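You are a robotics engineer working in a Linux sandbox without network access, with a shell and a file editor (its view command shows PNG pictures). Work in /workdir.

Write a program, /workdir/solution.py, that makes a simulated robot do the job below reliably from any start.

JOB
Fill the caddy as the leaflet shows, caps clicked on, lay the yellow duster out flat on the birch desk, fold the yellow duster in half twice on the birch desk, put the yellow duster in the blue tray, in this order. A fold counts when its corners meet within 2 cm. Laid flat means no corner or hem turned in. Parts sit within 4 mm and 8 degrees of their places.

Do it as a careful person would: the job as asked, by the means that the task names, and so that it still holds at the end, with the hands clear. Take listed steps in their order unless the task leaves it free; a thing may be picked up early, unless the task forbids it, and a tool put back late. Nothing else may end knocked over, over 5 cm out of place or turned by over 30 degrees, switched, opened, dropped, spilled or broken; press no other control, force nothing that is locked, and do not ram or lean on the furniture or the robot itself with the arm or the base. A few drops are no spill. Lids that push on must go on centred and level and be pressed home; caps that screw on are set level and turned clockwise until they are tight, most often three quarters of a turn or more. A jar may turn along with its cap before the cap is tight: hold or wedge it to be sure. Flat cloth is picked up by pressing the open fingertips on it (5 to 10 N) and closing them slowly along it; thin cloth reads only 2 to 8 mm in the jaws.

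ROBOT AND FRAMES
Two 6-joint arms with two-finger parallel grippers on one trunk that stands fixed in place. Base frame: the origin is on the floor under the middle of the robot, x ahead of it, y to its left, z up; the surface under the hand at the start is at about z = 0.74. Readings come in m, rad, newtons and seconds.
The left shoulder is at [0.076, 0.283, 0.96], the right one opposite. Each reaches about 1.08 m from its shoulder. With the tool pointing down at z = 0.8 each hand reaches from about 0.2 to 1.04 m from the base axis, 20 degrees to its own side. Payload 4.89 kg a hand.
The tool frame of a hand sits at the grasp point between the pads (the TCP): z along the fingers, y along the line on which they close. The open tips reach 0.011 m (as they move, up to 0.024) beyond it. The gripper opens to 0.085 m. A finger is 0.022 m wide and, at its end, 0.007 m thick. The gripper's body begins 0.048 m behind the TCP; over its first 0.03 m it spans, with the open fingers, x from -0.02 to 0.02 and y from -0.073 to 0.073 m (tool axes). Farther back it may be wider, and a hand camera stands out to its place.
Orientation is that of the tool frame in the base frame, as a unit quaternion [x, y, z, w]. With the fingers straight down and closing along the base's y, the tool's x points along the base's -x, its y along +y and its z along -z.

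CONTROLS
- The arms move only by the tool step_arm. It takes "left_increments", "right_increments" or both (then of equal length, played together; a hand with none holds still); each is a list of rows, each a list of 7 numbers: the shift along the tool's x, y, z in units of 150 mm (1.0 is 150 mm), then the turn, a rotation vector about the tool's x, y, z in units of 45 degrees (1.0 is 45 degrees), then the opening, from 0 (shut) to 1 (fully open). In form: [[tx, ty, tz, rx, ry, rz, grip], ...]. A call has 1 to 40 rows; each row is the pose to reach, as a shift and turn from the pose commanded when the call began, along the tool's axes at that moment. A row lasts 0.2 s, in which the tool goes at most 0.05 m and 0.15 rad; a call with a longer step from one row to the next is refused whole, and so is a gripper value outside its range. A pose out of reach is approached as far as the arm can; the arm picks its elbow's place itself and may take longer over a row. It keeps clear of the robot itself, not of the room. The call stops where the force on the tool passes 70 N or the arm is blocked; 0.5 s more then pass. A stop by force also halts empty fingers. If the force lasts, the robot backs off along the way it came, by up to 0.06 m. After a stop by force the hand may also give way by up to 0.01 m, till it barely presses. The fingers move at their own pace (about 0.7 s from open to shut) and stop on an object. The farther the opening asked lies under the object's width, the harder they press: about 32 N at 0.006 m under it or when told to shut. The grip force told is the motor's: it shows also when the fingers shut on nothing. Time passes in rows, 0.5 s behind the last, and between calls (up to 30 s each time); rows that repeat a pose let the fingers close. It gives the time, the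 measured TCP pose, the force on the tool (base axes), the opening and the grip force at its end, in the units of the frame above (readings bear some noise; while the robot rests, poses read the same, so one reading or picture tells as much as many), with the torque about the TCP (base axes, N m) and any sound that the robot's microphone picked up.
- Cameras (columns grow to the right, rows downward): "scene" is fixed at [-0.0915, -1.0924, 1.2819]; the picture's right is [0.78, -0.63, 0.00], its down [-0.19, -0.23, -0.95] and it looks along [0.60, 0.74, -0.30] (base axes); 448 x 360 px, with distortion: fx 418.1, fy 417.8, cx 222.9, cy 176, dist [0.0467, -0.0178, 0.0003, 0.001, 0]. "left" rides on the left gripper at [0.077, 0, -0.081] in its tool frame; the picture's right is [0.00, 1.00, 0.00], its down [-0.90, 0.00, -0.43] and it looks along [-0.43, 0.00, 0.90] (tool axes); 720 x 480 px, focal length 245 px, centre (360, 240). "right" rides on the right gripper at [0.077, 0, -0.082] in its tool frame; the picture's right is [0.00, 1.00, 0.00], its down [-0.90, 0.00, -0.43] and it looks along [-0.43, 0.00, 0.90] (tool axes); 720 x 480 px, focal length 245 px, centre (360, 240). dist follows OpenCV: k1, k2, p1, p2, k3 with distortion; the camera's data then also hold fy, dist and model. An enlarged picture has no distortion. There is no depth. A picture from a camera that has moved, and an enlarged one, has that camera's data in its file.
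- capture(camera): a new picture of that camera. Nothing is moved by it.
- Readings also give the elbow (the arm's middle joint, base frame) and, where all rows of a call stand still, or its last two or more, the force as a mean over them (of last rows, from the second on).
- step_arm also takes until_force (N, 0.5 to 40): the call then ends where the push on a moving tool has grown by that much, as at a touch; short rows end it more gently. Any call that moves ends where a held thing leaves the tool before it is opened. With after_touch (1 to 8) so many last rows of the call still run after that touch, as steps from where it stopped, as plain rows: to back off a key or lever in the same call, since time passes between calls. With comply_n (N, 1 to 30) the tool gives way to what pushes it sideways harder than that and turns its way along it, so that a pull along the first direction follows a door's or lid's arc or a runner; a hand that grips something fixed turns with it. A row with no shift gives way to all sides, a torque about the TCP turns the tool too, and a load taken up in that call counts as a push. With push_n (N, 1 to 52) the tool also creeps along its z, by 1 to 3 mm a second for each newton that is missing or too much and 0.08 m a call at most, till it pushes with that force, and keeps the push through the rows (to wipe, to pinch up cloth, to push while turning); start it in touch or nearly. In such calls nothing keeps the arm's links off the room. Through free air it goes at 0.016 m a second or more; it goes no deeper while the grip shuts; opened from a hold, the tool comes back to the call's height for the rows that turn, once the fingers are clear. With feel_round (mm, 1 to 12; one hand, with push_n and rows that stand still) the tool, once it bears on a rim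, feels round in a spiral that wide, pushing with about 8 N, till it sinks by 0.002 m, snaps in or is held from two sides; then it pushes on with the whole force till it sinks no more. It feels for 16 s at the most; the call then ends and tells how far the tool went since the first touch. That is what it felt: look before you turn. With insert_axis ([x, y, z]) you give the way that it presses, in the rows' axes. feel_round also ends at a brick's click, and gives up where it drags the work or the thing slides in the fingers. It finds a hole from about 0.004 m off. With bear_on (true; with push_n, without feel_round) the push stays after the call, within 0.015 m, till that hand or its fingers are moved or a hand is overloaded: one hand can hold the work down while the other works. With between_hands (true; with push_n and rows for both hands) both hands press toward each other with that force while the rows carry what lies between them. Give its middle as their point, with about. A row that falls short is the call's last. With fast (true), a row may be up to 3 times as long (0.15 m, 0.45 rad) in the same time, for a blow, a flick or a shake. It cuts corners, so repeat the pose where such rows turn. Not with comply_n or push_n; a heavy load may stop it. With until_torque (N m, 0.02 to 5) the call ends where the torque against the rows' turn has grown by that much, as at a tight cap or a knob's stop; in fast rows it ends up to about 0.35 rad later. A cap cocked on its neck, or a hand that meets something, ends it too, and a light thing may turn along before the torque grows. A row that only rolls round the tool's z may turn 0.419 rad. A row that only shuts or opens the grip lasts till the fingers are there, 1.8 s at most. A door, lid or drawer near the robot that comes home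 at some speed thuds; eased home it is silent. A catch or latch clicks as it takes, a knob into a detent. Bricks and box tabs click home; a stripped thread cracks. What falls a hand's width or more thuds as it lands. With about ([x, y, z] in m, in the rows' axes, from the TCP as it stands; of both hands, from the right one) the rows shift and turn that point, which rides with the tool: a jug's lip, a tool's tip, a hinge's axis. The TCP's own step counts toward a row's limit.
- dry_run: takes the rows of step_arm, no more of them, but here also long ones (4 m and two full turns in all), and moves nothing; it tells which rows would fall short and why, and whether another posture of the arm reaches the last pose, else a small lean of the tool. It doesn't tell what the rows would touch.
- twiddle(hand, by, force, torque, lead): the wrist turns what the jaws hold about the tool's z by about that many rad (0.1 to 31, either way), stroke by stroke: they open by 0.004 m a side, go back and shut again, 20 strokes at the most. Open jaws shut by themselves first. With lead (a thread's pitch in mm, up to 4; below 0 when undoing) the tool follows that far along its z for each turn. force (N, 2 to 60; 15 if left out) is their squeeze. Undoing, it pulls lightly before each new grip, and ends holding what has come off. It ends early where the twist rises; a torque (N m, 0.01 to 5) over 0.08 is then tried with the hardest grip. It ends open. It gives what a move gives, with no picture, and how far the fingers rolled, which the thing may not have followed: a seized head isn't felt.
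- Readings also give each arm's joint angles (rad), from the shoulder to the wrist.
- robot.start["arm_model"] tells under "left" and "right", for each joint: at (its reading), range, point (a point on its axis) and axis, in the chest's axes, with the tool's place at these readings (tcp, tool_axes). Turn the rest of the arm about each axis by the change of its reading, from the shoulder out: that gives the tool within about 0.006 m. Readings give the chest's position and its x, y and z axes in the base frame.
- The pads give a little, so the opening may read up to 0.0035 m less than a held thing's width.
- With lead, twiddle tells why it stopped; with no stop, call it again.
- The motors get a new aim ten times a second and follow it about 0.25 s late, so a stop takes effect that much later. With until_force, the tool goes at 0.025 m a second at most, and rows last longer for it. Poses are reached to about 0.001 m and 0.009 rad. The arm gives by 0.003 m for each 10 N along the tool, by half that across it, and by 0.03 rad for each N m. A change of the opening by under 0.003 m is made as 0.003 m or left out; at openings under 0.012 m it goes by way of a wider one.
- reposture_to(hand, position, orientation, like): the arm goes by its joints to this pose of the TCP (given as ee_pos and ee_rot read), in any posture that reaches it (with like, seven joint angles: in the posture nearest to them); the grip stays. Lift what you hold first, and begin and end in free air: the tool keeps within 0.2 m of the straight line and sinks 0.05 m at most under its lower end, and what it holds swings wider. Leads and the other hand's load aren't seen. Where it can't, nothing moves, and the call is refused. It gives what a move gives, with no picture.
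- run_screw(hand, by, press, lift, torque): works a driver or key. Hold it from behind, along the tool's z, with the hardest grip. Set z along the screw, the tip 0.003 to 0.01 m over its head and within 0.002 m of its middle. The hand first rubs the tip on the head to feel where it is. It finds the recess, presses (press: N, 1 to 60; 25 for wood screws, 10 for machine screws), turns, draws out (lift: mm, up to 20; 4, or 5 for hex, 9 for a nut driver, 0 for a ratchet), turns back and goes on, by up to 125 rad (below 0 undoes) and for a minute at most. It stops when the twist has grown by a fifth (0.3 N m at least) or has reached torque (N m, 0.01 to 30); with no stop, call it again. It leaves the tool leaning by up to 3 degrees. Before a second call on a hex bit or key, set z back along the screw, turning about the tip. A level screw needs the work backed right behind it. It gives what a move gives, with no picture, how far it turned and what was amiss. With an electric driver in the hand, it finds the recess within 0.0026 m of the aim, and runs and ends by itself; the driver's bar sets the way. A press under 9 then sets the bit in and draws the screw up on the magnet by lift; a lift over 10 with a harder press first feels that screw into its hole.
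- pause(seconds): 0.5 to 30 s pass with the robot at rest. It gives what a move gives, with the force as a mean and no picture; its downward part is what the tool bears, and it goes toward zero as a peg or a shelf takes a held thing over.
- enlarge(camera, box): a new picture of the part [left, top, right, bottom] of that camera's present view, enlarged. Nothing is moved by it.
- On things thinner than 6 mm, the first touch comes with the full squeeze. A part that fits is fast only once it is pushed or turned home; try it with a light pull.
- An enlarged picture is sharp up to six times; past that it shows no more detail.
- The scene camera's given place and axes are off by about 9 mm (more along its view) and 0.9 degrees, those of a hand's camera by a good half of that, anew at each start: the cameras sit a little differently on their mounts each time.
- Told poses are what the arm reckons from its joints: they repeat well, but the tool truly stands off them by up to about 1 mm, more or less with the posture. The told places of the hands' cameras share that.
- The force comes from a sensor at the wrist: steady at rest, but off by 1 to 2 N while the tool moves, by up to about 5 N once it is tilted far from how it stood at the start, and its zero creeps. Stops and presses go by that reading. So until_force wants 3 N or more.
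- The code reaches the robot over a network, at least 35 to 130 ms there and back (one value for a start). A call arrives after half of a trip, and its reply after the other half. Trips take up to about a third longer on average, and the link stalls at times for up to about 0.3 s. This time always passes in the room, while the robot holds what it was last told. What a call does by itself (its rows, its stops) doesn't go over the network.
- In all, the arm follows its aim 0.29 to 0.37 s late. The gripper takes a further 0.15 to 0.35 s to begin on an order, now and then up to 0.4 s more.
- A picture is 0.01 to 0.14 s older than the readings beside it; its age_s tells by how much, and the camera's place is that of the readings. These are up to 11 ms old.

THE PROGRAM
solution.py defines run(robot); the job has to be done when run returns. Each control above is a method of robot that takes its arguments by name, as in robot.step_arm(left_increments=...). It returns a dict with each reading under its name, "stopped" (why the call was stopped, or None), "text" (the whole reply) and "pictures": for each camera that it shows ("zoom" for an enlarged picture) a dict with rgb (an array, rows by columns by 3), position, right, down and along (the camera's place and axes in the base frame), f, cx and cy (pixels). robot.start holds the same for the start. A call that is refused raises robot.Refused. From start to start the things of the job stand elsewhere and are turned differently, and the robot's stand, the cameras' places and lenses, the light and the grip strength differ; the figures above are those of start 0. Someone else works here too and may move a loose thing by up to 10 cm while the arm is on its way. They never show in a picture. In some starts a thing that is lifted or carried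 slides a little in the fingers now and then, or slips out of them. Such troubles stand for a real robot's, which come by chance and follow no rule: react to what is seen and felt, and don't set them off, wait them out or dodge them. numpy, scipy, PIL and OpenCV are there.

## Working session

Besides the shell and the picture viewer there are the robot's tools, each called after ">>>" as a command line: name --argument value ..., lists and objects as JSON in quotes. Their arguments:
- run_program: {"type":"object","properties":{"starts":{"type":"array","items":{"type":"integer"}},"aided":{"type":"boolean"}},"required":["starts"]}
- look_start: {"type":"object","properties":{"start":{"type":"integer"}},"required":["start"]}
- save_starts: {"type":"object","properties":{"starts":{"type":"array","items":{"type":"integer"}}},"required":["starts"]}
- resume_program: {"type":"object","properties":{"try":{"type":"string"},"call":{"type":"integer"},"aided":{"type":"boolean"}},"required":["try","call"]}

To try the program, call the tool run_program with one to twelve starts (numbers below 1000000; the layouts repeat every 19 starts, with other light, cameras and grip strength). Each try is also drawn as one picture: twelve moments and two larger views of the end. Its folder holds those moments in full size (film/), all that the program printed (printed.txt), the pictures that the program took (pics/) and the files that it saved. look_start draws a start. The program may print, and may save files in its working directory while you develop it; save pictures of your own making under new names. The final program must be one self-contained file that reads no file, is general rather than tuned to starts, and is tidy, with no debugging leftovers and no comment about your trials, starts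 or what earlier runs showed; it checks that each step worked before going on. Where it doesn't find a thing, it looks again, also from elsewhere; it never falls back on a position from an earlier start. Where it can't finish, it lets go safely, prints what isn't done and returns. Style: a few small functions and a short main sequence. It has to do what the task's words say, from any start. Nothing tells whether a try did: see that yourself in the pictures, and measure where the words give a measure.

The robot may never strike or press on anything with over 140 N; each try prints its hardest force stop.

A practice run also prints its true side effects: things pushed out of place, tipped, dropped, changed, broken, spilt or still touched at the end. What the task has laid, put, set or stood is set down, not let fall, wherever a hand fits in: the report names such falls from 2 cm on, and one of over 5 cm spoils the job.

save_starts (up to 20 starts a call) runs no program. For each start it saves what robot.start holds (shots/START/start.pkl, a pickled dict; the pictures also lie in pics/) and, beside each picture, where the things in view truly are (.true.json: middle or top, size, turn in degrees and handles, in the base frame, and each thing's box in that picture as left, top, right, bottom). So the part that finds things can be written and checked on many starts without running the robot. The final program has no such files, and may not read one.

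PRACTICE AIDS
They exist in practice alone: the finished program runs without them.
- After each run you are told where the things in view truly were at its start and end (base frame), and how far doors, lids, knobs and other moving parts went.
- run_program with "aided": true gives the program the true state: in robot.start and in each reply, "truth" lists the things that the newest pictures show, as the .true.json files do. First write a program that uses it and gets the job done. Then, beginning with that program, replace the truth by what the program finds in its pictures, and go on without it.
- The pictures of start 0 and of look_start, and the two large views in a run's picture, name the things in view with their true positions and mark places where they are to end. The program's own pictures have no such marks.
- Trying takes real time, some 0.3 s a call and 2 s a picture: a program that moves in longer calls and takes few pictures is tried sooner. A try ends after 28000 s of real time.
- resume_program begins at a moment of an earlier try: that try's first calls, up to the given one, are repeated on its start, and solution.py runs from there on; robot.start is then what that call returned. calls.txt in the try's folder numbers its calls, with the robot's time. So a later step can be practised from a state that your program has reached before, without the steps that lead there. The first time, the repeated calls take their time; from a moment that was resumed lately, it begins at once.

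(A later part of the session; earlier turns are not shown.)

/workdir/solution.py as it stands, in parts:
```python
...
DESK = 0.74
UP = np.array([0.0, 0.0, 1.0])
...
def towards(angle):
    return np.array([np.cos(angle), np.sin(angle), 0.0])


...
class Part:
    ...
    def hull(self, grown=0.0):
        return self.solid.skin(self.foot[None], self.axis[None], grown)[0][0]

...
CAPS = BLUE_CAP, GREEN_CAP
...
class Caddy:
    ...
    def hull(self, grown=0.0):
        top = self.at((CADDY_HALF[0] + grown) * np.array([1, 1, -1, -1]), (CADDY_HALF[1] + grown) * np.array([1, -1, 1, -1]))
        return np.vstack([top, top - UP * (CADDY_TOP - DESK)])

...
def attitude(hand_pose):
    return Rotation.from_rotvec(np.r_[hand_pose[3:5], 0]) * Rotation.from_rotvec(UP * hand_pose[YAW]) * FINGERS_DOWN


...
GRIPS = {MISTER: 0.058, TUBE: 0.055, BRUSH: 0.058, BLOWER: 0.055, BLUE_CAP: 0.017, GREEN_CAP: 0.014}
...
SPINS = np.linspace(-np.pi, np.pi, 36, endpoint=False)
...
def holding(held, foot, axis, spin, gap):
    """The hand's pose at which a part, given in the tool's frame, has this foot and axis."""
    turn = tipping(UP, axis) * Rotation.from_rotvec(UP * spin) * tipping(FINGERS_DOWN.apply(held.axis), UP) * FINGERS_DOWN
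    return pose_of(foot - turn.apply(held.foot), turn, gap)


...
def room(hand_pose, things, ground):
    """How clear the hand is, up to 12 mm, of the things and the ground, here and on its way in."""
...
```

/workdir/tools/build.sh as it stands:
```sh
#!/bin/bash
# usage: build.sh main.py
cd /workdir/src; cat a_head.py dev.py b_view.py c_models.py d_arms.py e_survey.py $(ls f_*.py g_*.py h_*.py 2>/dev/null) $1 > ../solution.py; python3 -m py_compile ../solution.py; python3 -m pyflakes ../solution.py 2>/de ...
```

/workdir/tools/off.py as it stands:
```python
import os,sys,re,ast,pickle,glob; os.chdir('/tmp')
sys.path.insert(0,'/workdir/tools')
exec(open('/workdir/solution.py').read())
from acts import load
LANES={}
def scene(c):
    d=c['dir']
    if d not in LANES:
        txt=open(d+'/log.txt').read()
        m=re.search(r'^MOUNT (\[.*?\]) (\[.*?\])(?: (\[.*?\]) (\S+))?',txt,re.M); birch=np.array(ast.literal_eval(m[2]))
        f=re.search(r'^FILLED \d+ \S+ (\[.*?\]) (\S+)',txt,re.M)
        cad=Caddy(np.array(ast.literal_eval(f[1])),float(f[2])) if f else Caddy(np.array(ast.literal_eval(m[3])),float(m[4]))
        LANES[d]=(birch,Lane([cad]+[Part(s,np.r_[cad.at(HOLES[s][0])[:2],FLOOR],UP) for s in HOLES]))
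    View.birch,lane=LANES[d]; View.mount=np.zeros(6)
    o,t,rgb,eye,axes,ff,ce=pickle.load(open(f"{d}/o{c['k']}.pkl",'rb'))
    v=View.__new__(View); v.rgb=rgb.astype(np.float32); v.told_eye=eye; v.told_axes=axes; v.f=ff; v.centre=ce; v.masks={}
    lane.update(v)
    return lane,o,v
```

View /workdir/view/m.png

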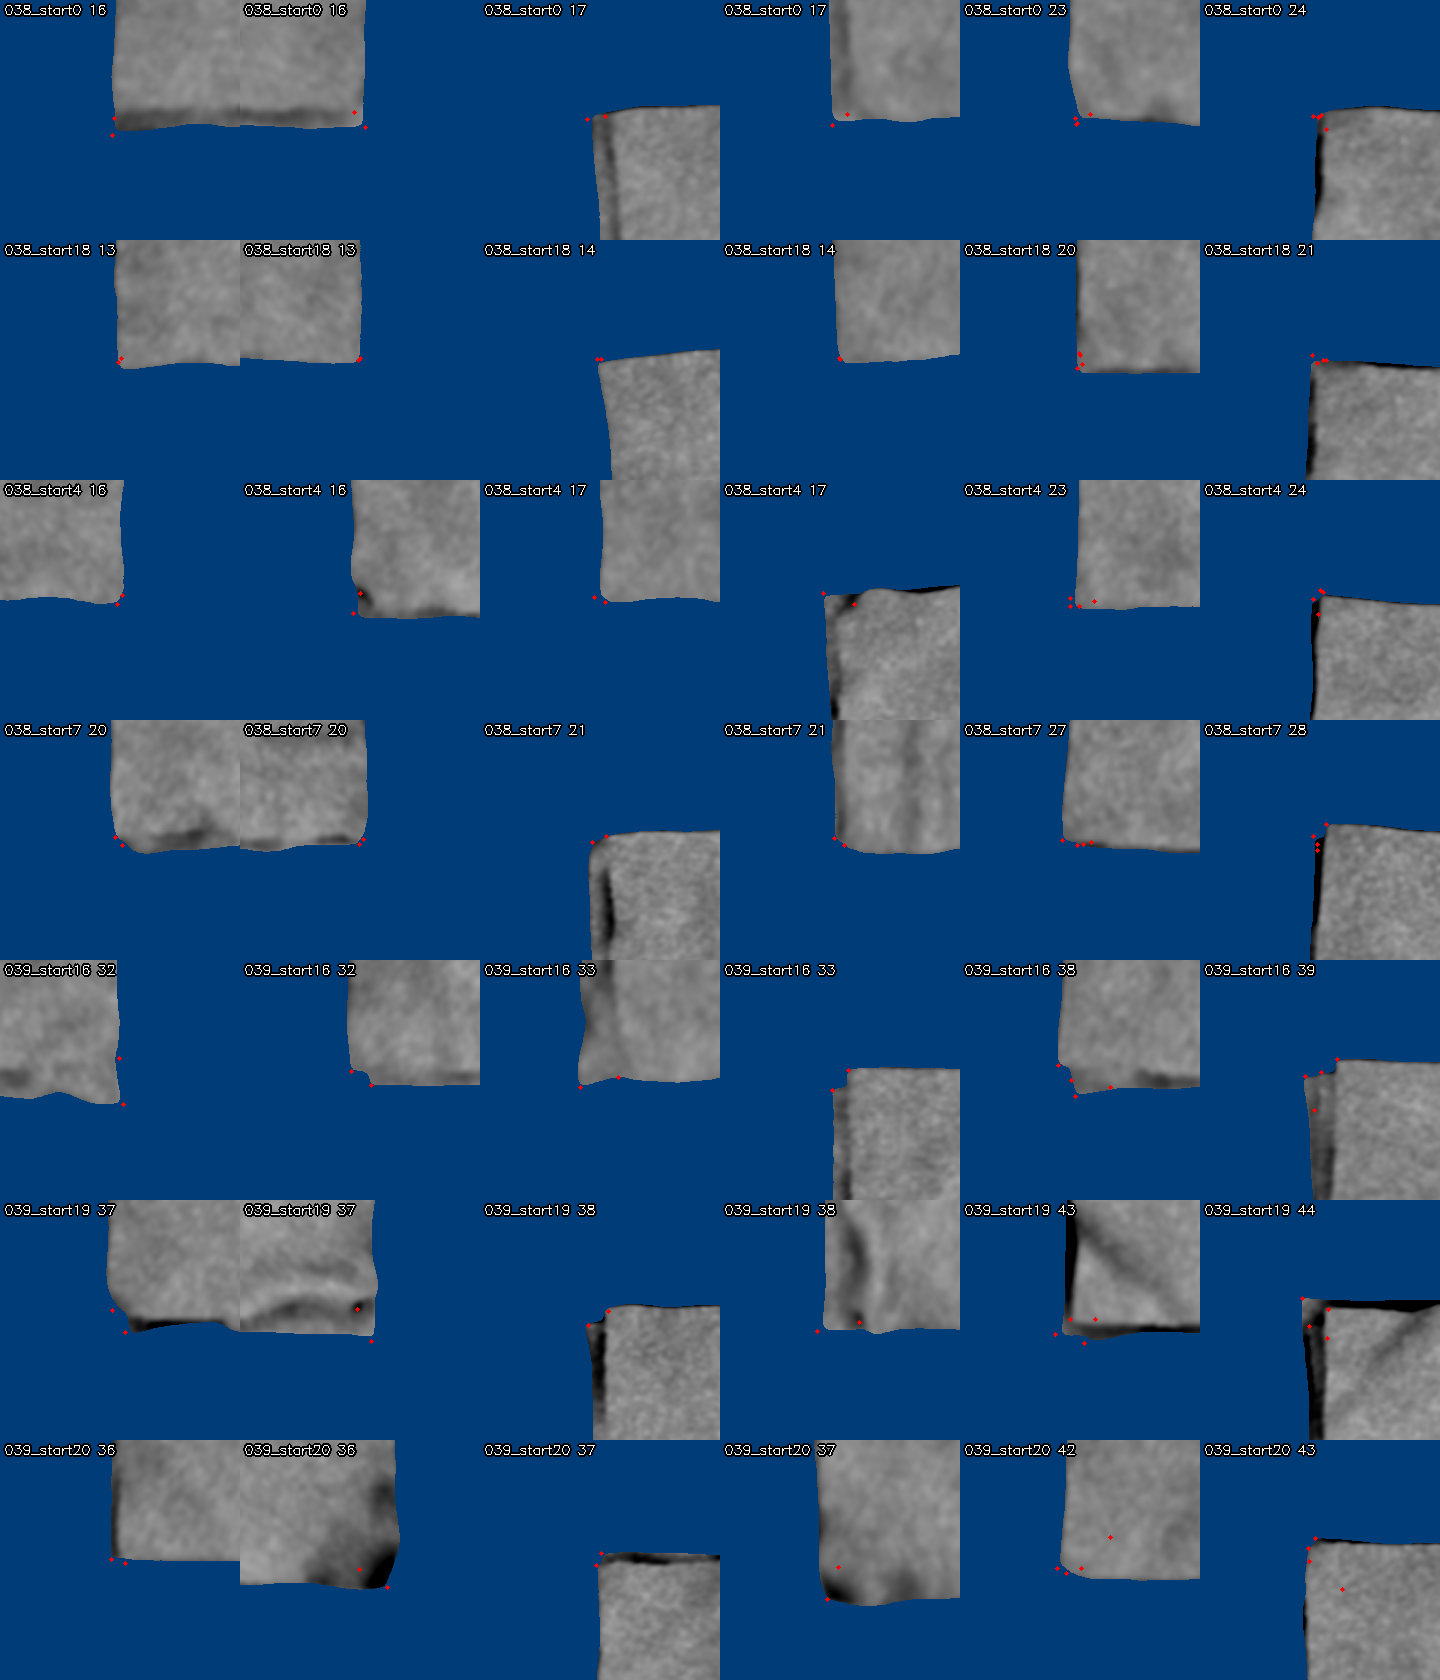

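```bash
cd /workdir; sed -i 's/n<7/n<12/' tools/nearflat.py; python3 tools/nearflat.py 039 16 18 19 20 21 22 23 25 32 34 36; python3 tools/nearflat.py 038 0 1 2 4 6 7 8 11 12 14 16 18
```

```text
18 26 0.96 true [351 325 353 353] z [6 1 1 1] | seen [359 352 329 352] [4 9 3 3] 0.986 | hem l34r15 r23 T0.249 34/23
19 26 0.98 true [330 357 344 330] z [3 7 1 1] | seen [351 348 354 357] [ 4  4 21  3] 1.008 | hem l20r24 T0.257 20/24
19 27 1.0 true [331 355 351 332] z [4 3 1 1] | seen [356 349 352 357] [ 4  4 21  2] 1.014 | hem l20r24 T0.258 17/24
19 28 0.99 true [329 354 353 333] z [6 3 1 1] | seen [355 348 352 358] [ 5  3 20  1] 1.012 | hem l14r24 l31 T0.249 27/24
19 29 0.95 true [280 329 345 330] z [2 4 1 1] | seen [354 349 342 350] [ 6  4 22 40] 0.975 | rot 
20 25 0.98 true [344 330 331 350] z [ 1 12  1  2] | seen [356 351 349 351] [ 5  6  6 17] 1.004 | part l21r21 T0.25 21/21
20 26 0.96 true [351 325 338 348] z [ 2 18  1  3] | seen [349 357 335 347] [2 5 7 8] 0.98 | hem l29r16 r29 F0.235 29/29
20 27 0.96 true [347 333 295 318] z [ 2 18  1 13] | seen [348 346 353 353] [15 28  1  4] 0.99 | rot 
21 24 0.95 true [294 296 351 343] z [1 1 3 1] | seen [341 337 354 351] [ 3 27 11  6] 0.966 | hem l25r25 T0.247 21/25
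21 25 0.98 true [333 325 354 340] z [1 2 5 1] | seen [352 354 347 353] [ 3 16  6  2] 1.002 | hem l25r29 T0.246 25/29
23 22 0.96 true [344 331 353 351] z [11  2  9  1] | seen [354 336 347 354] [6 2 2 3] 0.984 | hem l32r24 F0.254 32/24
23 23 0.96 true [349 345 322 341] z [4 3 1 1] | seen [341 345 351 352] [ 5 12  3  6] 0.982 | hem l24r24 T0.248 24/24
25 30 0.97 true [351 318 299 350] z [ 2  4  4 11] | seen [348 358 355 342] [39  9  3  3] 0.991 | hem l32r20 F0.251 32/20
25 31 0.97 true [354 323 300 352] z [ 2  4  5 10] | seen [348 360 356 345] [39  5  2  3] 1.0 | hem l23r20 F0.259 23/20
34 24 0.95 true [350 319 347 353] z [ 1 10  6  1] | seen [359 349 324 355] [7 1 6 4] 0.978 | rot 
36 33 0.95 true [290 343 349 316] z [ 5 12  2  1] | seen [352 361 349 332] [ 1  8  8 28] 0.982 | hem l23r29 F0.25 23/29
36 34 0.96 true [300 345 349 325] z [ 5 12  3  1] | seen [355 360 347 339] [ 3  7  5 26] 0.993 | hem l20r29 F0.253 20/29
0 8 0.91 true [341 348 341 337] z [ 1 19  1  3] | seen [354 332 343 322] [3 8 6 2] 0.934 | hem l29r24 T0.24 29/24
0 9 0.96 true [306 295 342 353] z [ 1 19  1  3] | seen [346 350 355 350] [39  8  1  5] 0.99 | hem l19r24 F0.252 19/24
1 10 0.98 true [342 327 341 336] z [ 5  1  1 14] | seen [351 348 354 356] [ 2 16  4 12] 1.008 | hem l23r26 F0.225 23/26
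1 11 0.96 true [339 322 339 323] z [ 6  1  1 14] | seen [350 347 339 353] [ 4 15  1 12] 0.98 | hem l17r23 F0.228 17/23
4 7 0.97 true [344 330 324 348] z [10  1  1  8] | seen [347 346 355 351] [ 4 20  9  4] 0.992 | hem l24r20 T0.25 24/20
4 8 0.96 true [323 334 339 349] z [1 1 1 4] | seen [340 351 348 350] [10 13  7  6] 0.981 | rot 
7 9 0.97 true [349 301 303 348] z [1 1 7 1] | seen [345 350 357 353] [ 2 36  5  7] 0.994 | hem l35r12 r29 T0.244 35/29
7 10 0.95 true [350 298 260 319] z [1 1 1 1] | seen [343 352 354 341] [25 40  4  4] 0.97 | rot 
7 12 0.98 true [353 301 297 347] z [1 1 1 1] | seen [349 356 354 350] [38  3  4 12] 1.0 | hem l35r20 F0.254 35/20
12 8 0.96 true [351 329 351 351] z [4 1 1 1] | seen [343 354 356 340] [8 6 8 4] 0.986 | hem l20r28 F0.245 20/28
18 4 0.94 true [349 351 325 355] z [4 4 1 4] | seen [352 335 336 353] [3 5 3 3] 0.967 | hem l27r19 T0.254 27/19
18 5 0.98 true [352 342 349 356] z [1 5 1 6] | seen [342 349 354 355] [5 4 1 1] 1.0 | hem l23r23 F0.253 23/23
```

```bash
cd /workdir; grep -E "^(LOOK|  pair|PINCH|HANG)" runs/039_start32/log.txt | cut -c1-170; grep -vE "^  #" runs/039_start24/log.txt | sed -n '1,200p' | grep -E "mister cap|grasp|spot|still|SHORT|mouth" | cut -c1-170 | head -50
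```

```text
LOOK 18 call 163 t 341.4 (0.28, 0.796, [[0.637, 0.069, 0.741], [0.58, 0.132, 0.758], [0.792, 0.097, 0.741], [0.753, 0.004, 0.751]])
  pair 0 trail left [0.596, 0.1]
PINCH 0 [('l', 0.0033, 20.7)]
LOOK 19 call 172 t 365.2 (0.37, 0.779, [[0.697, 0.104, 0.768], [0.68, 0.148, 0.772], [0.577, 0.001, 0.742], [0.528, 0.05, 0.747]])
PINCH 0 [('l', 0.0033, 2.6), ('r', 0.0019, 20.6)]
HANG False 0.135 0.189 [(0.0033, 2.4), (0.0019, 20.4)]
  pair 1.43 side [0.584, 0.037] [0.638, 0.199]
LOOK 20 call 185 t 399.6 (0.31, 0.774, [[0.623, 0.09, 0.741], [0.616, 0.144, 0.745], [0.785, -0.032, 0.75], [0.642, 0.044, 0.741]])
  pair 0 trail left [0.742, 0.184]
PINCH 0 [('l', 0.0033, 20.9)]
LOOK 21 call 194 t 423.0 (0.19, 0.796, [[0.678, 0.084, 0.758], [0.63, 0.118, 0.769], [0.723, 0.149, 0.741], [0.714, 0.063, 0.744]])
  pair 0 trail left [0.773, 0.116]
PINCH 0 [('l', 0.0033, 20.5)]
LOOK 22 call 203 t 446.8 (0.23, 0.793, [[0.672, 0.12, 0.741], [0.7, 0.049, 0.744], [0.662, 0.125, 0.751], [0.684, 0.159, 0.746]])
PINCH 0 [('l', 0.0107, 20.7), ('r', 0.0081, 13.3)]
HANG False 0.139 0.232 [(0.0107, 20.9), (0.0037, 3.3)]
  pair 0.35 side [0.699, 0.045] [0.758, 0.211]
LOOK 23 call 216 t 480.3 (0.35, 0.788, [[0.587, 0.107, 0.753], [0.784, -0.054, 0.744], [0.619, 0.125, 0.744], [0.666, 0.168, 0.743]])
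  pair 0 trail right [0.789, -0.061]
PINCH 0 [('r', 0.003, 20.4)]
LOOK 24 call 226 t 507.1 (0.41, 0.772, [[0.64, 0.023, 0.741], [0.751, -0.026, 0.742], [0.595, 0.059, 0.741], [0.519, 0.244, 0.741]])
PINCH 0 [('l', 0.0022, 20.7), ('r', 0.003, 21.0)]
HANG False 0.285 0.314 [(0.0022, 20.5), (0.003, 21.0)]
  pair 1.31 any [0.543, 0.22] [0.73, -0.034]
LOOK 25 call 239 t 539.5 (0.47, 0.775, [[0.551, 0.079, 0.746], [0.719, -0.128, 0.747], [0.562, -0.002, 0.741], [0.756, 0.282, 0.741]])
PINCH 0 [('l', 0.0015, 20.8), ('r', 0.0044, 21.1)]
PINCH 1 [('l', 0.0033, 5.4)]
HANG False 0.199 0.213 [(0.0033, 4.7), (0.0041, 20.9)]
  pair 1.11 any [0.585, 0.073] [0.738, -0.112]
LOOK 26 call 256 t 581.9 (0.38, 0.776, [[0.707, 0.248, 0.743], [0.722, -0.015, 0.744], [0.693, 0.217, 0.745], [0.538, 0.277, 0.743]])
  pair 2.95 rot [0.564, 0.254] [0.742, 0.239]
LOOK 27 call 263 t 600.7 (0.38, 0.777, [[0.711, 0.078, 0.743], [0.453, 0.036, 0.746], [0.674, 0.095, 0.745], [0.725, 0.249, 0.743]])
PINCH 0 [('l', 0.0022, 5.9), ('r', 0.0041, 5.1)]
HANG False 0.156 0.156 [(0.0022, 6.3), (0.0041, 5.0)]
  pair 3.02 part [0.703, 0.222] [0.705, 0.048]
LOOK 28 call 275 t 629.8 (0.38, 0.777, [[0.779, 0.088, 0.756], [0.467, 0.039, 0.755], [0.741, 0.128, 0.745], [0.803, 0.268, 0.744]])
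PINCH 0 [('l', 0.0019, 20.6), ('r', 0.0041, 20.4)]
HANG False 0.162 0.162 [(0.0019, 20.7), (0.0037, 20.5)]
  pair 2.1 part [0.78, 0.241] [0.777, 0.063]
LOOK 29 call 287 t 661.9 (0.38, 0.777, [[0.78, 0.078, 0.757], [0.468, 0.03, 0.755], [0.755, 0.118, 0.749], [0.8, 0.257, 0.744]])
PINCH 0 [('l', 0.0019, 20.3), ('r', 0.0048, 20.5)]
HANG False 0.165 0.165 [(0.0019, 20.8), (0.0044, 20.8)]
  pair 2.22 part [0.779, 0.229] [0.776, 0.051]
LOOK 30 call 299 t 693.6 (0.38, 0.775, [[0.779, 0.079, 0.754], [0.47, 0.025, 0.753], [0.746, 0.117, 0.751], [0.792, 0.259, 0.744]])
  pair 0 trail left [0.748, 0.227]
PINCH 0 [('l', 0.0022, 20.6)]
LOOK 31 call 308 t 716.7 (0.42, 0.774, [[0.685, 0.02, 0.758], [0.388, 0.033, 0.745], [0.637, -0.04, 0.747], [0.787, 0.215, 0.769]])
  pair 0 trail left [0.633, -0.008]
PINCH 0 [('l', 0.0037, 20.7)]
LOOK 32 call 317 t 738.3 (0.3, 0.778, [[0.491, -0.039, 0.745], [0.587, 0.096, 0.746], [0.754, 0.194, 0.764], [0.612, 0.013, 0.749]])
PINCH 0 [('l', 0.0044, 21.3), ('r', 0.0037, 21.2)]
HANG False 0.188 0.211 [(0.0044, 21.1), (0.0037, 20.5)]
  pair 0.9 any [0.661, 0.049] [0.77, 0.216]
LOOK 33 call 330 t 770.7 (0.3, 0.782, [[0.592, -0.135, 0.743], [0.685, -0.058, 0.741], [0.752, 0.195, 0.782], [0.757, -0.109, 0.742]])
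  pair 0 trail left [0.679, -0.027]
PINCH 0 [('l', 0.003, 20.8)]
LOOK 34 call 339 t 794.3 (0.23, 0.789, [[0.584, 0.18, 0.741], [0.716, 0.2, 0.741], [0.745, 0.047, 0.748], [0.7, 0.066, 0.741]])
  pair 0 trail left [0.615, 0.15]
PINCH 0 [('l', 0.0033, 20.9)]
LOOK 35 call 348 t 815.7 (0.27, 0.782, [[0.681, 0.235, 0.741], [0.676, 0.067, 0.76], [0.586, -0.012, 0.745], [0.642, -0.042, 0.748]])
  pair 0 trail left [0.684, 0.016]
PINCH 0 [('l', 0.003, 20.7)]
LOOK 36 call 357 t 838.2 (0.27, 0.78, [[0.649, 0.146, 0.741], [0.603, 0.126, 0.749], [0.579, 0.171, 0.745], [0.716, 0.156, 0.754]])
PINCH 0 [('l', 0.0033, 2.3), ('r', 0.0033, 3.3)]
HANG False 0.111 0.204 [(0.0019, 20.9), (0.0033, 2.4)]
  pair 0.56 any [0.702, 0.059] [0.631, 0.188]
LOOK 37 call 371 t 876.5 (0.35, 0.791, [[0.69, -0.048, 0.741], [0.67, 0.035, 0.748], [0.723, 0.238, 0.741], [0.764, 0.046, 0.743]])
PINCH 0 [('l', 0.0019, 20.5), ('r', 0.0022, 20.6)]
HANG True 0.148 0.148 [(0.0019, 21.0), (0.0022, 20.1)]
  pair 1.26 part [0.735, 0.204] [0.68, 0.047]
LOOK 38 call 383 t 908.8 (0.7, 0.767, [[0.783, -0.034, 0.741], [0.546, 0.079, 0.745], [0.442, 0.264, 0.741], [0.777, 0.253, 0.741]])
find mister cap [((1.85), 18), ((1.85), 18), ((1.85), 18), ((1.25), 91), ((1.49), 85), ((1.34), 97), ((1.22), 96), ((0.82), 88), ((0.89), 80)]
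mouth [0.65, 1.01]
CMP survey mister cap [0.453, 0.513, 0.757] [1.3, -0.3, 0.3] tilt 18 18
mouth [0.65, 0.65]
grasp mister bottle -0.0025 [0.703, 0.356, 0.783, 0.172, 0.859, 0.111, 0.053] 0.011
still 1.53 [0.2, -0.2, 0.2]
spot [0.675, 0.26, 0.809, 0.0, -0.395, -0.0, 0.0]
grasp mister bottle 0.0084 [0.684, 0.259, 0.81, 0.0, -0.0, 0.0, 0.053] 0.012
still 1.65 [-0.5, 0.2, 1.0]
SHORT mister bottle 0.0
grasp swab tube 0.0084 [0.543, 0.493, 0.813, 0.0, -0.0, 0.0, 0.043] 0.012
still 1.67 [-0.7, 0.0, 1.6]
SHORT swab tube 0.1
find mister cap [((1.74), 17), ((1.72), 18), ((1.7), 18), ((0.87), 91), ((1.14), 81), ((0.94), 83), ((0.86), 86), ((1.0), 94), ((0.97), 80), ((1.73), 18)]
mouth [0.65, 0.84]
CMP close mister cap [0.452, 0.512, 0.756] [0.5, -0.6, -1.1] tilt 17 18
CMP settled mister cap [0.452, 0.512, 0.756] [0.5, -0.6, -1.1] tilt 17 18
grasp mister cap 0.0068 [0.449, 0.514, 0.77, -0.136, -0.263, -0.524, 0.042] 0.012
still 1.42 [3.0, -1.6, -2.6]
find mister cap [((1.3), 8), ((1.39), 13), ((1.77), 85), ((1.19), 88), ((1.25), 83), ((1.37), 86), ((1.77), 85), ((1.77), 85), ((1.32), 89)]
mouth [0.4, 0.65]
CMP survey mister cap [0.651, 0.51, 0.754] [0.4, -1.1, 0.6] tilt 85 89
mouth [0.65, 0.65]
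find mister cap [((1.31), 11), ((1.33), 11), ((1.69), 91), ((0.94), 91), ((1.04), 92), ((1.07), 94), ((1.59), 89), ((1.63), 90), ((0.88), 98), ((1.62), 90)]
mouth [0.79, 0.47]
CMP close mister cap [0.651, 0.511, 0.752] [-0.1, 0.1, -0.7] tilt 89 89
CMP settled mister cap [0.651, 0.511, 0.752] [-0.1, 0.1, -0.7] tilt 89 89
grasp mister cap -0.0151 [0.653, 0.512, 0.77, -0.028, -0.045, 0.212, 0.042] 0.012
still 1.95 [0.9, 0.2, -1.7]
spot [0.58, 0.557, 0.771, -0.031, -0.0, -1.571, 0.0]
find mister cap [((1.41), 10), ((1.41), 10), ((1.93), 91), ((1.93), 91), ((1.28), 91), ((0.92), 89), ((0.93), 99), ((0.97), 88), ((1.24), 93), ((1.93), 91)]
mouth [0.46, 0.82]
CMP close mister cap [0.582, 0.56, 0.753] [-0.3, 0.1, -0.3] tilt 91 90
CMP settled mister cap [0.582, 0.56, 0.753] [-0.3, 0.1, -0.3] tilt 91 90
grasp mister cap -0.0153 [0.582, 0.557, 0.771, -0.012, -0.007, 1.563, 0.042] 0.012
still 1.89 [-0.1, 0.0, 1.1]
spot [0.58, 0.557, 0.771, -0.027, 0.0, 1.571, 0.0]
find mister cap [((1.38), 10), ((1.39), 11), ((1.91), 91), ((1.92), 91), ((1.23), 93), ((0.98), 90), ((0.92), 102), ((1.02), 90), ((1.25), 93), ((1.91), 91)]
mouth [0.43, 0.83]
CMP close mister cap [0.58, 0.56, 0.753] [-0.3, -0.2, 0.5] tilt 91 90
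CMP settled mister cap [0.58, 0.56, 0.753] [-0.3, -0.2, 0.5] tilt 91 90
grasp mister cap -0.0152 [0.58, 0.557, 0.771, -0.01, -0.0, 1.57, 0.042] 0.012
still 1.95 [0.1, 1.1, -2.2]
spot [0.58, 0.557, 0.771, -0.029, 0.0, 1.571, 0.0]
find mister cap [((1.33), 11), ((1.33), 12), ((1.79), 91), ((1.79), 89), ((1.34), 91), ((1.1), 85), ((0.93), 100), ((1.04), 87), ((1.23), 93), ((1.79), 89)]
mouth [0.47, 0.8]
CMP close mister cap [0.578, 0.56, 0.753] [-0.1, -0.2, -0.3] tilt 89 89
CMP settled mister cap [0.578, 0.56, 0.753] [-0.1, -0.2, -0.3] tilt 89 89
grasp mister cap -0.0154 [0.578, 0.558, 0.771, -0.049, 0.001, -1.57, 0.042] 0.012
still 1.95 [0.6, -1.3, -2.6]
```

```bash
cd /workdir; awk '/grasp mister cap 0.0068/{f=1} f{print; n++} n>22{exit}' runs/039_start24/log.txt | cut -c1-260; grep -E "grasp (mister|tube) cap|spot" runs/039_start16/log.txt runs/039_start18/log.txt; ls runs/039_start24 | head -60; grep -h "grasp .* cap" runs/0[23]*/log.txt | awk '$4<0' | sort | uniq | cut -c1-120 | head -40
```

```text
grasp mister cap 0.0068 [0.449, 0.514, 0.77, -0.136, -0.263, -0.524, 0.042] 0.012
  #93 t=206.6 re=309 l n=25 aim=[0.434, 0.522, 0.824, -0.136, -0.263, -0.524, 0.042] d=[0.1, -0.5, 0.5] F=[-0.2, -0.4, 0.5] op=0.0425 gf=0.0  
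still 1.42 [3.0, -1.6, -2.6]
  #95 t=209.9 re=313 l n=12 aim=[0.449, 0.514, 0.77, -0.136, -0.263, -0.524, 0.042] d=[0.0, 0.3, -0.2] F=[-0.3, -0.6, 0.4] op=0.0425 gf=0.0  
  #96 t=211.9 re=316 l n=3 aim=[0.449, 0.515, 0.77, -0.137, -0.265, -0.524, 0.0] d=[0.0, 0.2, -0.2] F=[-0.3, -0.4, 0.2] op=0.026 gf=29.0  
  #97 t=213.3 re=319 l n=3 aim=[0.449, 0.515, 0.8, -0.137, -0.265, -0.524, 0.0] d=[-0.2, -0.8, 0.4] F=[0.2, -0.4, 0.0] op=0.026 gf=29.2  
  #98 t=217.5 re=326 l n=23 aim=[0.716, 0.521, 0.91, 0.004, 0.001, 1.745, 0.0] d=[-69.9, -1.9, 0.3] F=[-0.4, -0.1, -0.5] op=0.0 gf=20.3  STOP stopped in row 18 (left hand): the held thing left the tool; the comma
  #99 t=219.9 re=329 l n=8 aim=[0.74, 0.438, 0.95, 0.0, 0.0, 2.0, 0.085] d=[0.2, 0.3, 0.0] F=[0.2, 0.5, 0.1] op=0.0853 gf=0.1  
  #101 t=224.0 re=334 l n=15 aim=[0.711, 0.456, 0.95, 0.0, 0.0, 0.0, 0.085] d=[-0.4, 0.4, 0.1] F=[0.2, -0.5, 0.2] op=0.0853 gf=0.0  
  #103 t=227.9 re=339 l n=15 aim=[0.74, 0.474, 0.95, 0.0, 0.0, -2.0, 0.085] d=[0.2, -0.2, 0.2] F=[0.1, 0.5, 0.1] op=0.0853 gf=0.0  
CMP tracked 0.83 caddy [0.731, 0.456, 0.774] [-0.7, -0.8] -0.6
CMP placed 1.48 [0.2, 0.5, -0.9] mister bottle [0.716, 0.521, 0.797] [0.1, 0.1, -0.9] tilt 0 0
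CMP placed 1.44 [-0.1, 1.4, -1.1] swab tube [0.728, 0.471, 0.788] [-0.2, -0.0, -0.6] tilt 0 0
  #105 t=233.3 re=345 l n=21 aim=[0.608, 0.38, 1.083, 0.0, 0.0, 0.833, 0.085] d=[-0.4, 0.1, -0.6] F=[0.5, 0.1, 0.0] op=0.0853 gf=0.0  
  #106 t=235.1 re=347 l n=5 aim=[0.582, 0.361, 1.11, 0.0, 0.0, 1.4, 0.085] d=[-0.1, 0.2, 0.6] F=[0.6, 0.4, -0.5] op=0.0853 gf=0.1  
  #108 t=238.3 re=351 l n=11 aim=[0.54, 0.41, 1.11, 0.0, 0.0, 0.0, 0.085] d=[0.1, 0.5, -0.1] F=[-0.2, -0.1, -0.1] op=0.0853 gf=0.0  
  #110 t=241.4 re=354 l n=11 aim=[0.582, 0.459, 1.11, 0.0, 0.0, -1.4, 0.085] d=[-0.0, 0.0, -0.6] F=[-0.1, -0.1, 0.1] op=0.0853 gf=0.1  
find air blower [((0.8), 1), ((1.0), 53), ((1.65), 88), ((-0.27), 75)]
CMP survey air blower [0.558, 0.239, 0.763] [-1.9, -0.9, 0.2] tilt 88 85
find brush [((1.35), 0), ((0.38), 14), ((0.65), 91), ((0.65), 87)]
CMP survey brush [0.59, 0.414, 0.802] [-0.9, -0.0, 0.3] tilt 0 0
find mister cap [((1.3), 8), ((1.39), 13), ((1.77), 85), ((1.19), 88), ((1.25), 83), ((1.37), 86), ((1.77), 85), ((1.77), 85), ((1.32), 89)]
mouth [0.4, 0.65]
runs/039_start16/log.txt:grasp mister cap -0.0148 [0.481, 0.409, 0.771, 0.018, 0.037, 0.019, 0.042] 0.012
runs/039_start16/log.txt:spot [0.68, 0.518, 0.771, -0.031, 0.0, 1.571, 0.0]
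runs/039_start16/log.txt:grasp mister cap -0.0058 [0.678, 0.507, 0.767, 0.646, 0.0, -1.571, 0.042] 0.012
runs/039_start16/log.txt:spot [0.665, 0.58, 0.768, 0.0, -0.899, -0.0, 0.0]
runs/039_start16/log.txt:grasp mister cap 0.0084 [0.652, 0.662, 0.769, 0.0, -0.0, 0.0, 0.042] 0.012
runs/039_start16/log.txt:grasp tube cap 0.0008 [0.608, 0.371, 0.772, 0.0, -0.0, 0.0, 0.045] 0.0044
runs/039_start18/log.txt:spot [0.62, 0.51, 0.771, -0.026, -0.0, -1.571, 0.0]
runs/039_start18/log.txt:spot [0.605, 0.52, 0.806, 0.0, -0.903, -0.0, 0.0]
runs/039_start18/log.txt:grasp mister cap 0.0084 [0.539, 0.434, 0.775, 0.0, -0.0, 0.0, 0.042] 0.012
runs/039_start18/log.txt:grasp mister cap 0.0084 [0.484, 0.406, 0.775, 0.0, -0.0, 0.0, 0.042] 0.012
runs/039_start18/log.txt:grasp tube cap 0.0084 [0.487, 0.351, 0.772, 0.0, -0.0, 0.0, 0.045] 0.012
calls.txt
film
film.png
log.txt
p01_check.jpg
p03_hover.jpg
p04_check.jpg
p06_hover.jpg
p07_check.jpg
p09_check.jpg
pics
printed.txt
solution.py
v00.pkl
v02.pkl
v05.pkl
v08.pkl
v10.pkl
v11.pkl
v12.pkl
v13.pkl
v14.pkl
v15.pkl
v16.pkl
v17.pkl
v18.pkl
v19.pkl
v20.pkl
v21.pkl
grasp mister cap -0.0052 [0.47, 0.408, 0.767, 0.032, -0.648, 0.014, 0.042] 0.012
grasp mister cap -0.0052 [0.47, 0.409, 0.767, 0.03, -0.651, 0.013, 0.042] 0.012
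grasp mister cap -0.0052 [0.47, 0.409, 0.768, 0.03, -0.655, 0.013, 0.042] 0.012
grasp mister cap -0.0053 [0.47, 0.408, 0.767, 0.035, -0.657, 0.015, 0.042] 0.012
grasp mister cap -0.0053 [0.47, 0.409, 0.767, 0.039, -0.661, 0.017, 0.042] 0.012
grasp mister cap -0.0055 [0.47, 0.408, 0.767, 0.031, -0.659, 0.013, 0.042] 0.0118
grasp mister cap -0.0055 [0.47, 0.409, 0.767, 0.037, -0.65, 0.016, 0.042] 0.0118
grasp mister cap -0.0057 [0.47, 0.408, 0.767, 0.032, -0.653, 0.014, 0.042] 0.0115
grasp mister cap -0.0057 [0.483, 0.55, 0.767, -0.642, 0.107, 1.399, 0.042] 0.012
grasp mister cap -0.0058 [0.483, 0.55, 0.767, -0.645, 0.108, 1.399, 0.042] 0.012
grasp mister cap -0.0058 [0.678, 0.507, 0.767, 0.646, 0.0, -1.571, 0.042] 0.012
grasp mister cap -0.0059 [0.47, 0.409, 0.767, 0.036, -0.653, 0.016, 0.042] 0.0114
grasp mister cap -0.0062 [0.47, 0.409, 0.767, 0.03, -0.662, 0.013, 0.042] 0.0111
grasp mister cap -0.0063 [0.525, 0.499, 0.773, -0.594, -0.309, -1.06, 0.042] 0.0115
grasp mister cap -0.0065 [0.47, 0.409, 0.767, 0.031, -0.653, 0.013, 0.042] 0.0108
grasp mister cap -0.0066 [0.47, 0.409, 0.767, 0.035, -0.655, 0.015, 0.042] 0.0106
grasp mister cap -0.0076 [0.444, 0.535, 0.768, -0.456, -0.474, -0.842, 0.042] 0.0103
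grasp mister cap -0.0082 [0.442, 0.535, 0.767, -0.442, -0.472, -0.839, 0.042] 0.0097
grasp mister cap -0.0148 [0.481, 0.409, 0.771, 0.018, 0.037, 0.019, 0.042] 0.012
grasp mister cap -0.0151 [0.653, 0.512, 0.77, -0.028, -0.045, 0.212, 0.042] 0.012
grasp mister cap -0.0152 [0.58, 0.557, 0.771, -0.01, -0.0, 1.57, 0.042] 0.012
grasp mister cap -0.0152 [0.58, 0.557, 0.771, -0.013, -0.001, 1.57, 0.042] 0.012
grasp mister cap -0.0152 [0.581, 0.557, 0.772, -0.013, 0.001, -1.57, 0.042] 0.012
grasp mister cap -0.0153 [0.582, 0.557, 0.771, -0.012, -0.007, 1.563, 0.042] 0.012
grasp mister cap -0.0154 [0.578, 0.558, 0.771, -0.031, -0.009, 1.562, 0.042] 0.012
grasp mister cap -0.0154 [0.578, 0.558, 0.771, -0.049, 0.001, -1.57, 0.042] 0.012
grasp mister cap -0.0154 [0.579, 0.558, 0.771, -0.03, -0.008, 1.563, 0.042] 0.012
grasp mister cap -0.0154 [0.579, 0.558, 0.771, -0.034, -0.006, 1.565, 0.042] 0.012
grasp mister cap -0.0154 [0.58, 0.558, 0.771, -0.033, -0.005, 1.565, 0.042] 0.012
grasp mister cap -0.0155 [0.579, 0.557, 0.771, -0.04, -0.016, 1.554, 0.042] 0.012
grasp mister cap -0.0158 [0.577, 0.555, 0.771, -0.04, -0.041, 1.528, 0.042] 0.012
grasp tube cap -0.0076 [0.559, 0.549, 0.768, 0.665, 0.027, -1.559, 0.045] 0.0104
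grasp tube cap -0.0247 [0.547, 0.474, 0.77, -0.459, 0.753, 0.545, 0.045] 0.012
```

```bash
cd /workdir; bash tools/build.sh z_main.py; cat > tools/lying.py <<'EOF'
import sys, os; sys.path.insert(0,'/workdir'); os.chdir('/tmp')
from solution import *
import solution as S
def table(part, things):
    solid, ground = part.solid, max(part.hull()[:, Z].min(), DESK)
    gap = 2 * solid.radii.max() + 0.016; level = GRIPS[solid]; out=[]
    for lean in (0.4,0.65,0.9,-0.4,-0.65,-0.9):
        for depth in (0.012,0.018):
            axis = np.array([np.sin(lean), 0, -np.cos(lean)]); held = Part(solid, depth * UP - level * axis, axis); best=-9
            for spin in SPINS:
                g = holding(held, part.foot, part.axis, spin, gap)
                if abs(attitude(g).apply([0, 1, 0])[Z])<0.3: best=max(best,room(g,things,ground))
            out.append(round(best*1e3,1))
    return out
for solid in CAPS:
  for a in (np.pi/2,-np.pi/2,0,np.pi):
    for dz in (0,-0.001):
      ax=towards(a); p=Part(solid,np.array([0.58,0.56,DESK+solid.radii.max()+dz])-ax*solid.length/2,ax)
      print(solid.name,round(a,2),dz,table(p,[]))
EOF
python3 tools/lying.py; grep -E "CMP (survey|placed|tracked)" runs/039_start24/log.txt | sed -n '8,22p' | cut -c1-120
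```

```text
mister cap 1.57 0 [-1000.0, -1000.0, np.float64(-55.1), np.float64(-44.2), np.float64(-1.2), 12.0, -1000.0, -1000.0, np.float64(-2.3), np.float64(8.6), np.float64(-1.2), 12.0]
mister cap 1.57 -0.001 [-1000.0, -1000.0, np.float64(-57.3), np.float64(-46.4), np.float64(-3.4), np.float64(10.7), -1000.0, -1000.0, np.float64(-4.5), np.float64(6.4), np.float64(-3.4), np.float64(10.7)]
mister cap -1.57 0 [-1000.0, -1000.0, np.float64(-54.4), np.float64(-43.5), np.float64(-0.4), 12.0, -1000.0, -1000.0, np.float64(-1.5), np.float64(9.4), np.float64(-0.4), 12.0]
mister cap -1.57 -0.001 [-1000.0, -1000.0, np.float64(-57.3), np.float64(-46.4), np.float64(-3.4), np.float64(10.7), -1000.0, -1000.0, np.float64(-4.5), np.float64(6.4), np.float64(-3.4), np.float64(10.7)]
mister cap 0 0 [-1000.0, -1000.0, np.float64(-54.3), np.float64(-43.6), np.float64(-13.0), np.float64(0.8), -1000.0, -1000.0, np.float64(-1.5), np.float64(9.4), np.float64(-0.4), 12.0]
mister cap 0 -0.001 [-1000.0, -1000.0, np.float64(-57.3), np.float64(-46.6), np.float64(-16.0), np.float64(-2.2), -1000.0, -1000.0, np.float64(-4.5), np.float64(6.4), np.float64(-3.4), np.float64(10.7)]
mister cap 3.14 0 [-1000.0, -1000.0, np.float64(-54.6), np.float64(-43.7), np.float64(-0.7), 12.0, -1000.0, -1000.0, np.float64(-1.7), np.float64(9.2), np.float64(-0.7), 12.0]
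mister cap 3.14 -0.001 [-1000.0, -1000.0, np.float64(-57.3), np.float64(-46.4), np.float64(-3.4), np.float64(10.7), -1000.0, -1000.0, np.float64(-4.5), np.float64(6.4), np.float64(-3.4), np.float64(10.7)]
tube cap 1.57 0 [-1000.0, -1000.0, np.float64(-50.1), np.float64(-39.2), np.float64(5.0), 12.0, -1000.0, -1000.0, np.float64(3.6), 12.0, np.float64(5.0), 12.0]
tube cap 1.57 -0.001 [-1000.0, -1000.0, np.float64(-52.8), np.float64(-41.9), np.float64(2.2), 12.0, -1000.0, -1000.0, np.float64(0.9), np.float64(11.8), np.float64(2.2), 12.0]
tube cap -1.57 0 [-1000.0, -1000.0, np.float64(-50.1), np.float64(-39.2), np.float64(5.0), 12.0, -1000.0, -1000.0, np.float64(3.6), 12.0, np.float64(5.0), 12.0]
tube cap -1.57 -0.001 [-1000.0, -1000.0, np.float64(-52.8), np.float64(-41.9), np.float64(2.2), 12.0, -1000.0, -1000.0, np.float64(0.9), np.float64(11.8), np.float64(2.2), 12.0]
tube cap 0 0 [-1000.0, -1000.0, np.float64(-50.1), np.float64(-39.3), np.float64(-8.5), np.float64(5.4), -1000.0, -1000.0, np.float64(3.6), 12.0, np.float64(5.0), 12.0]
tube cap 0 -0.001 [-1000.0, -1000.0, np.float64(-52.8), np.float64(-42.1), np.float64(-11.2), np.float64(2.6), -1000.0, -1000.0, np.float64(0.9), np.float64(11.8), np.float64(2.2), 12.0]
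tube cap 3.14 0 [-1000.0, -1000.0, np.float64(-50.1), np.float64(-39.2), np.float64(4.9), 12.0, -1000.0, -1000.0, np.float64(3.6), 12.0, np.float64(4.9), 12.0]
tube cap 3.14 -0.001 [-1000.0, -1000.0, np.float64(-52.8), np.float64(-41.9), np.float64(2.2), 12.0, -1000.0, -1000.0, np.float64(0.9), np.float64(11.8), np.float64(2.2), 12.0]
CMP tracked 0.98 caddy [0.731, 0.457, 0.774] [-1.3, -0.4] -0.7
CMP tracked 0.92 caddy [0.731, 0.456, 0.774] [-0.7, -0.7] -0.7
CMP placed 1.64 [-0.0, 0.3, -0.7] mister bottle [0.716, 0.521, 0.797] [0.0, -0.1, -0.7] tilt 0 0
CMP tracked 0.94 caddy [0.731, 0.456, 0.774] [-0.8, -0.7] -0.7
CMP tracked 0.88 caddy [0.731, 0.456, 0.774] [-0.7, -0.9] -0.7
CMP placed 1.60 [-0.1, 0.4, -1.3] mister bottle [0.716, 0.521, 0.797] [-0.1, -0.0, -1.3] tilt 0 0
CMP placed 1.55 [-0.3, 1.0, -1.2] swab tube [0.728, 0.471, 0.788] [-0.3, -0.2, -0.7] tilt 0 0
CMP tracked 0.83 caddy [0.731, 0.456, 0.774] [-0.7, -0.8] -0.6
CMP placed 1.48 [0.2, 0.5, -0.9] mister bottle [0.716, 0.521, 0.797] [0.1, 0.1, -0.9] tilt 0 0
CMP placed 1.44 [-0.1, 1.4, -1.1] swab tube [0.728, 0.471, 0.788] [-0.2, -0.0, -0.6] tilt 0 0
CMP survey air blower [0.558, 0.239, 0.763] [-1.9, -0.9, 0.2] tilt 88 85
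CMP survey brush [0.59, 0.414, 0.802] [-0.9, -0.0, 0.3] tilt 0 0
CMP survey mister cap [0.651, 0.51, 0.754] [0.4, -1.1, 0.6] tilt 85 89
CMP survey tube cap [0.484, 0.445, 0.758] [-0.1, 0.7, 0.8] tilt 1 0
```

```bash
cd /workdir; cp -r src old/src_039; cat src/x6.py; cat tools/smoke.py; grep -E "^(MOUNT|FILLED)" runs/039_start19/log.txt; grep -n "" runs/039_start19/calls.txt | sed -n '255,262p' | cut -c1-150
```

```text
def run(robot):
    import re
    arms = Arms(Counted(robot))
    try:
        arms.move(left=[pose((0.5, 0.5, 1.0))], right=[pose((0.5, -0.1, 0.9))])
        def dry(**poses):
            t = robot.dry_run(**arms.rows({h: [p] for h, p in poses.items()}))['text']; m = re.search(r'short by ([0-9.]+) m', t)
            return '  .' if not m else ('b' if 'body' in t else 'j' if 'joint' in t else 's') + '%02d' % min(99, float(m.group(1)) * 1000)
        for x, z in ((0.385, 0.71), (0.345, 0.71), (0.385, 0.745)):
            for d in (1.1, 1.35, 1.57):
                log('near', x, z, d, ' | '.join(' '.join(dry(right=pointing(np.array([x, y, z]), d, lean, 0.06, 1.0)) for lean in (0.8, 1.0, 1.2)) for y in (-0.2, -0.1, 0.0, 0.1)))
        arms.move(right=[pose((0.6, -0.1, 0.9), -2.6)])
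        for x in (0.70, 0.75):
            for d in (1.57, 1.8, 2.05, 2.3):
                log('far', x, d, ' | '.join(' '.join(dry(right=tips_at(np.array([x, y, 0.76]), d - 1.5 * np.pi, 0.0, lean * np.cross(towards(d), UP))) for lean in (0.6, 0.85)) for y in (-0.2, -0.1, 0.0, 0.1)))
    except Exception:
        import traceback; log(traceback.format_exc())
exec(open('/workdir/tools/off.py').read())
import collections
class Fake:
    def __init__(s):
        s.P={'left':(np.array([.5,.3,1.1]),FINGERS_DOWN),'right':(np.array([.5,-.3,1.1]),FINGERS_DOWN)}; s.g={'left':.085,'right':.085}; s.t=0; s.start=s.reply()
    def reply(s):
        r={'t':s.t,'stopped':None,'text':''}
        for h,(p,R) in s.P.items(): r.update({h+'_ee_pos':p.tolist(),h+'_ee_rot':R.as_quat().tolist(),h+'_opening':max(s.g[h],.002),h+'_contact_force':[0,0,0],h+'_grasp_force':0})
        return r
    def step_arm(s,**k):
        for h in SIDES:
            if h+'_increments' in k:
                rows=np.array(k[h+'_increments']); assert 1<=len(rows)<=40
                d=np.diff(np.vstack([np.zeros(3),rows[:,:3]*.15]),axis=0); assert norm(d).max()<=.0501,norm(d).max()
                Rs=Rotation.from_rotvec(np.vstack([np.zeros(3),rows[:,3:6]*np.pi/4])); assert (Rs[:-1].inv()*Rs[1:]).magnitude().max()<=.1501
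                p,R=s.P[h]; s.P[h]=(p+R.apply(rows[-1,:3]*.15),R*Rs[-1]); s.g[h]=rows[-1,6]*.085; n=len(rows)
        s.t+=.2*n+.5; return s.reply()
kinds=collections.Counter(); said=[]
def log(*a):
    if a[0].startswith('  pair'): said.append(a[2] if len(a)>2 and a[0]=='  pair' else 'trail')
def state(*a): pass
def gaps(*a): pass
if __name__=='__main__':
  for c in load(sys.argv[1:])[::2]:
    if not os.path.exists(f"{c['dir']}/o{c['k']}.pkl"): continue
    lane,o,v=scene(c); arms=Arms(Fake()); see_cloth=lambda a,l:o; said.clear()
    open_out(arms,lane,o,towards(0),0); kinds[tuple(said)]+=1
  print(kinds)
  sq=lambda a,b,x0:np.array([[x0,.06-b/2,DESK],[x0+a,.06-b/2,DESK],[x0+a,.06+b/2,DESK],[x0,.06+b/2,DESK]])
  arms=Arms(Fake()); print(fold_over(arms,lane,sq(.35,.35,lane.edge-.021)),arms.now['t'])
  turn_right(arms,sq(.175,.35,.55),lane.middle,(-0.055,0.085,0)); print(arms.aim,arms.now['t'])
  turn_right(arms,sq(.175,.175,.55),lane.middle); print(arms.aim,arms.now['t'])
  see_sheet=lambda *a:sq(.35,.35,.45)
  try: at_edge(arms,lane,SIDE,SIDE,fold_over)
  except Rumpled: print('ok')
MOUNT [-0.006963154431958037, -0.0010939086742914425, -0.0026696072974417124, -0.00265508782222631, 0.005639681114994108, 0.0035702447613420608] [162.5503692626953, 144.14309692382812, 108.60722351074219]
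FILLED 181 379.1 [0.746, 0.487, 0.774] -1.438
255:255 564.3 s step_arm
256:256 568.2 s step_arm
257:257 569.7 s step_arm
258:258 573.0 s step_arm
259:259 573.1 s enlarge
260:260 576.4 s step_arm
261:261 578.8 s step_arm
262:262 581.4 s step_arm
```

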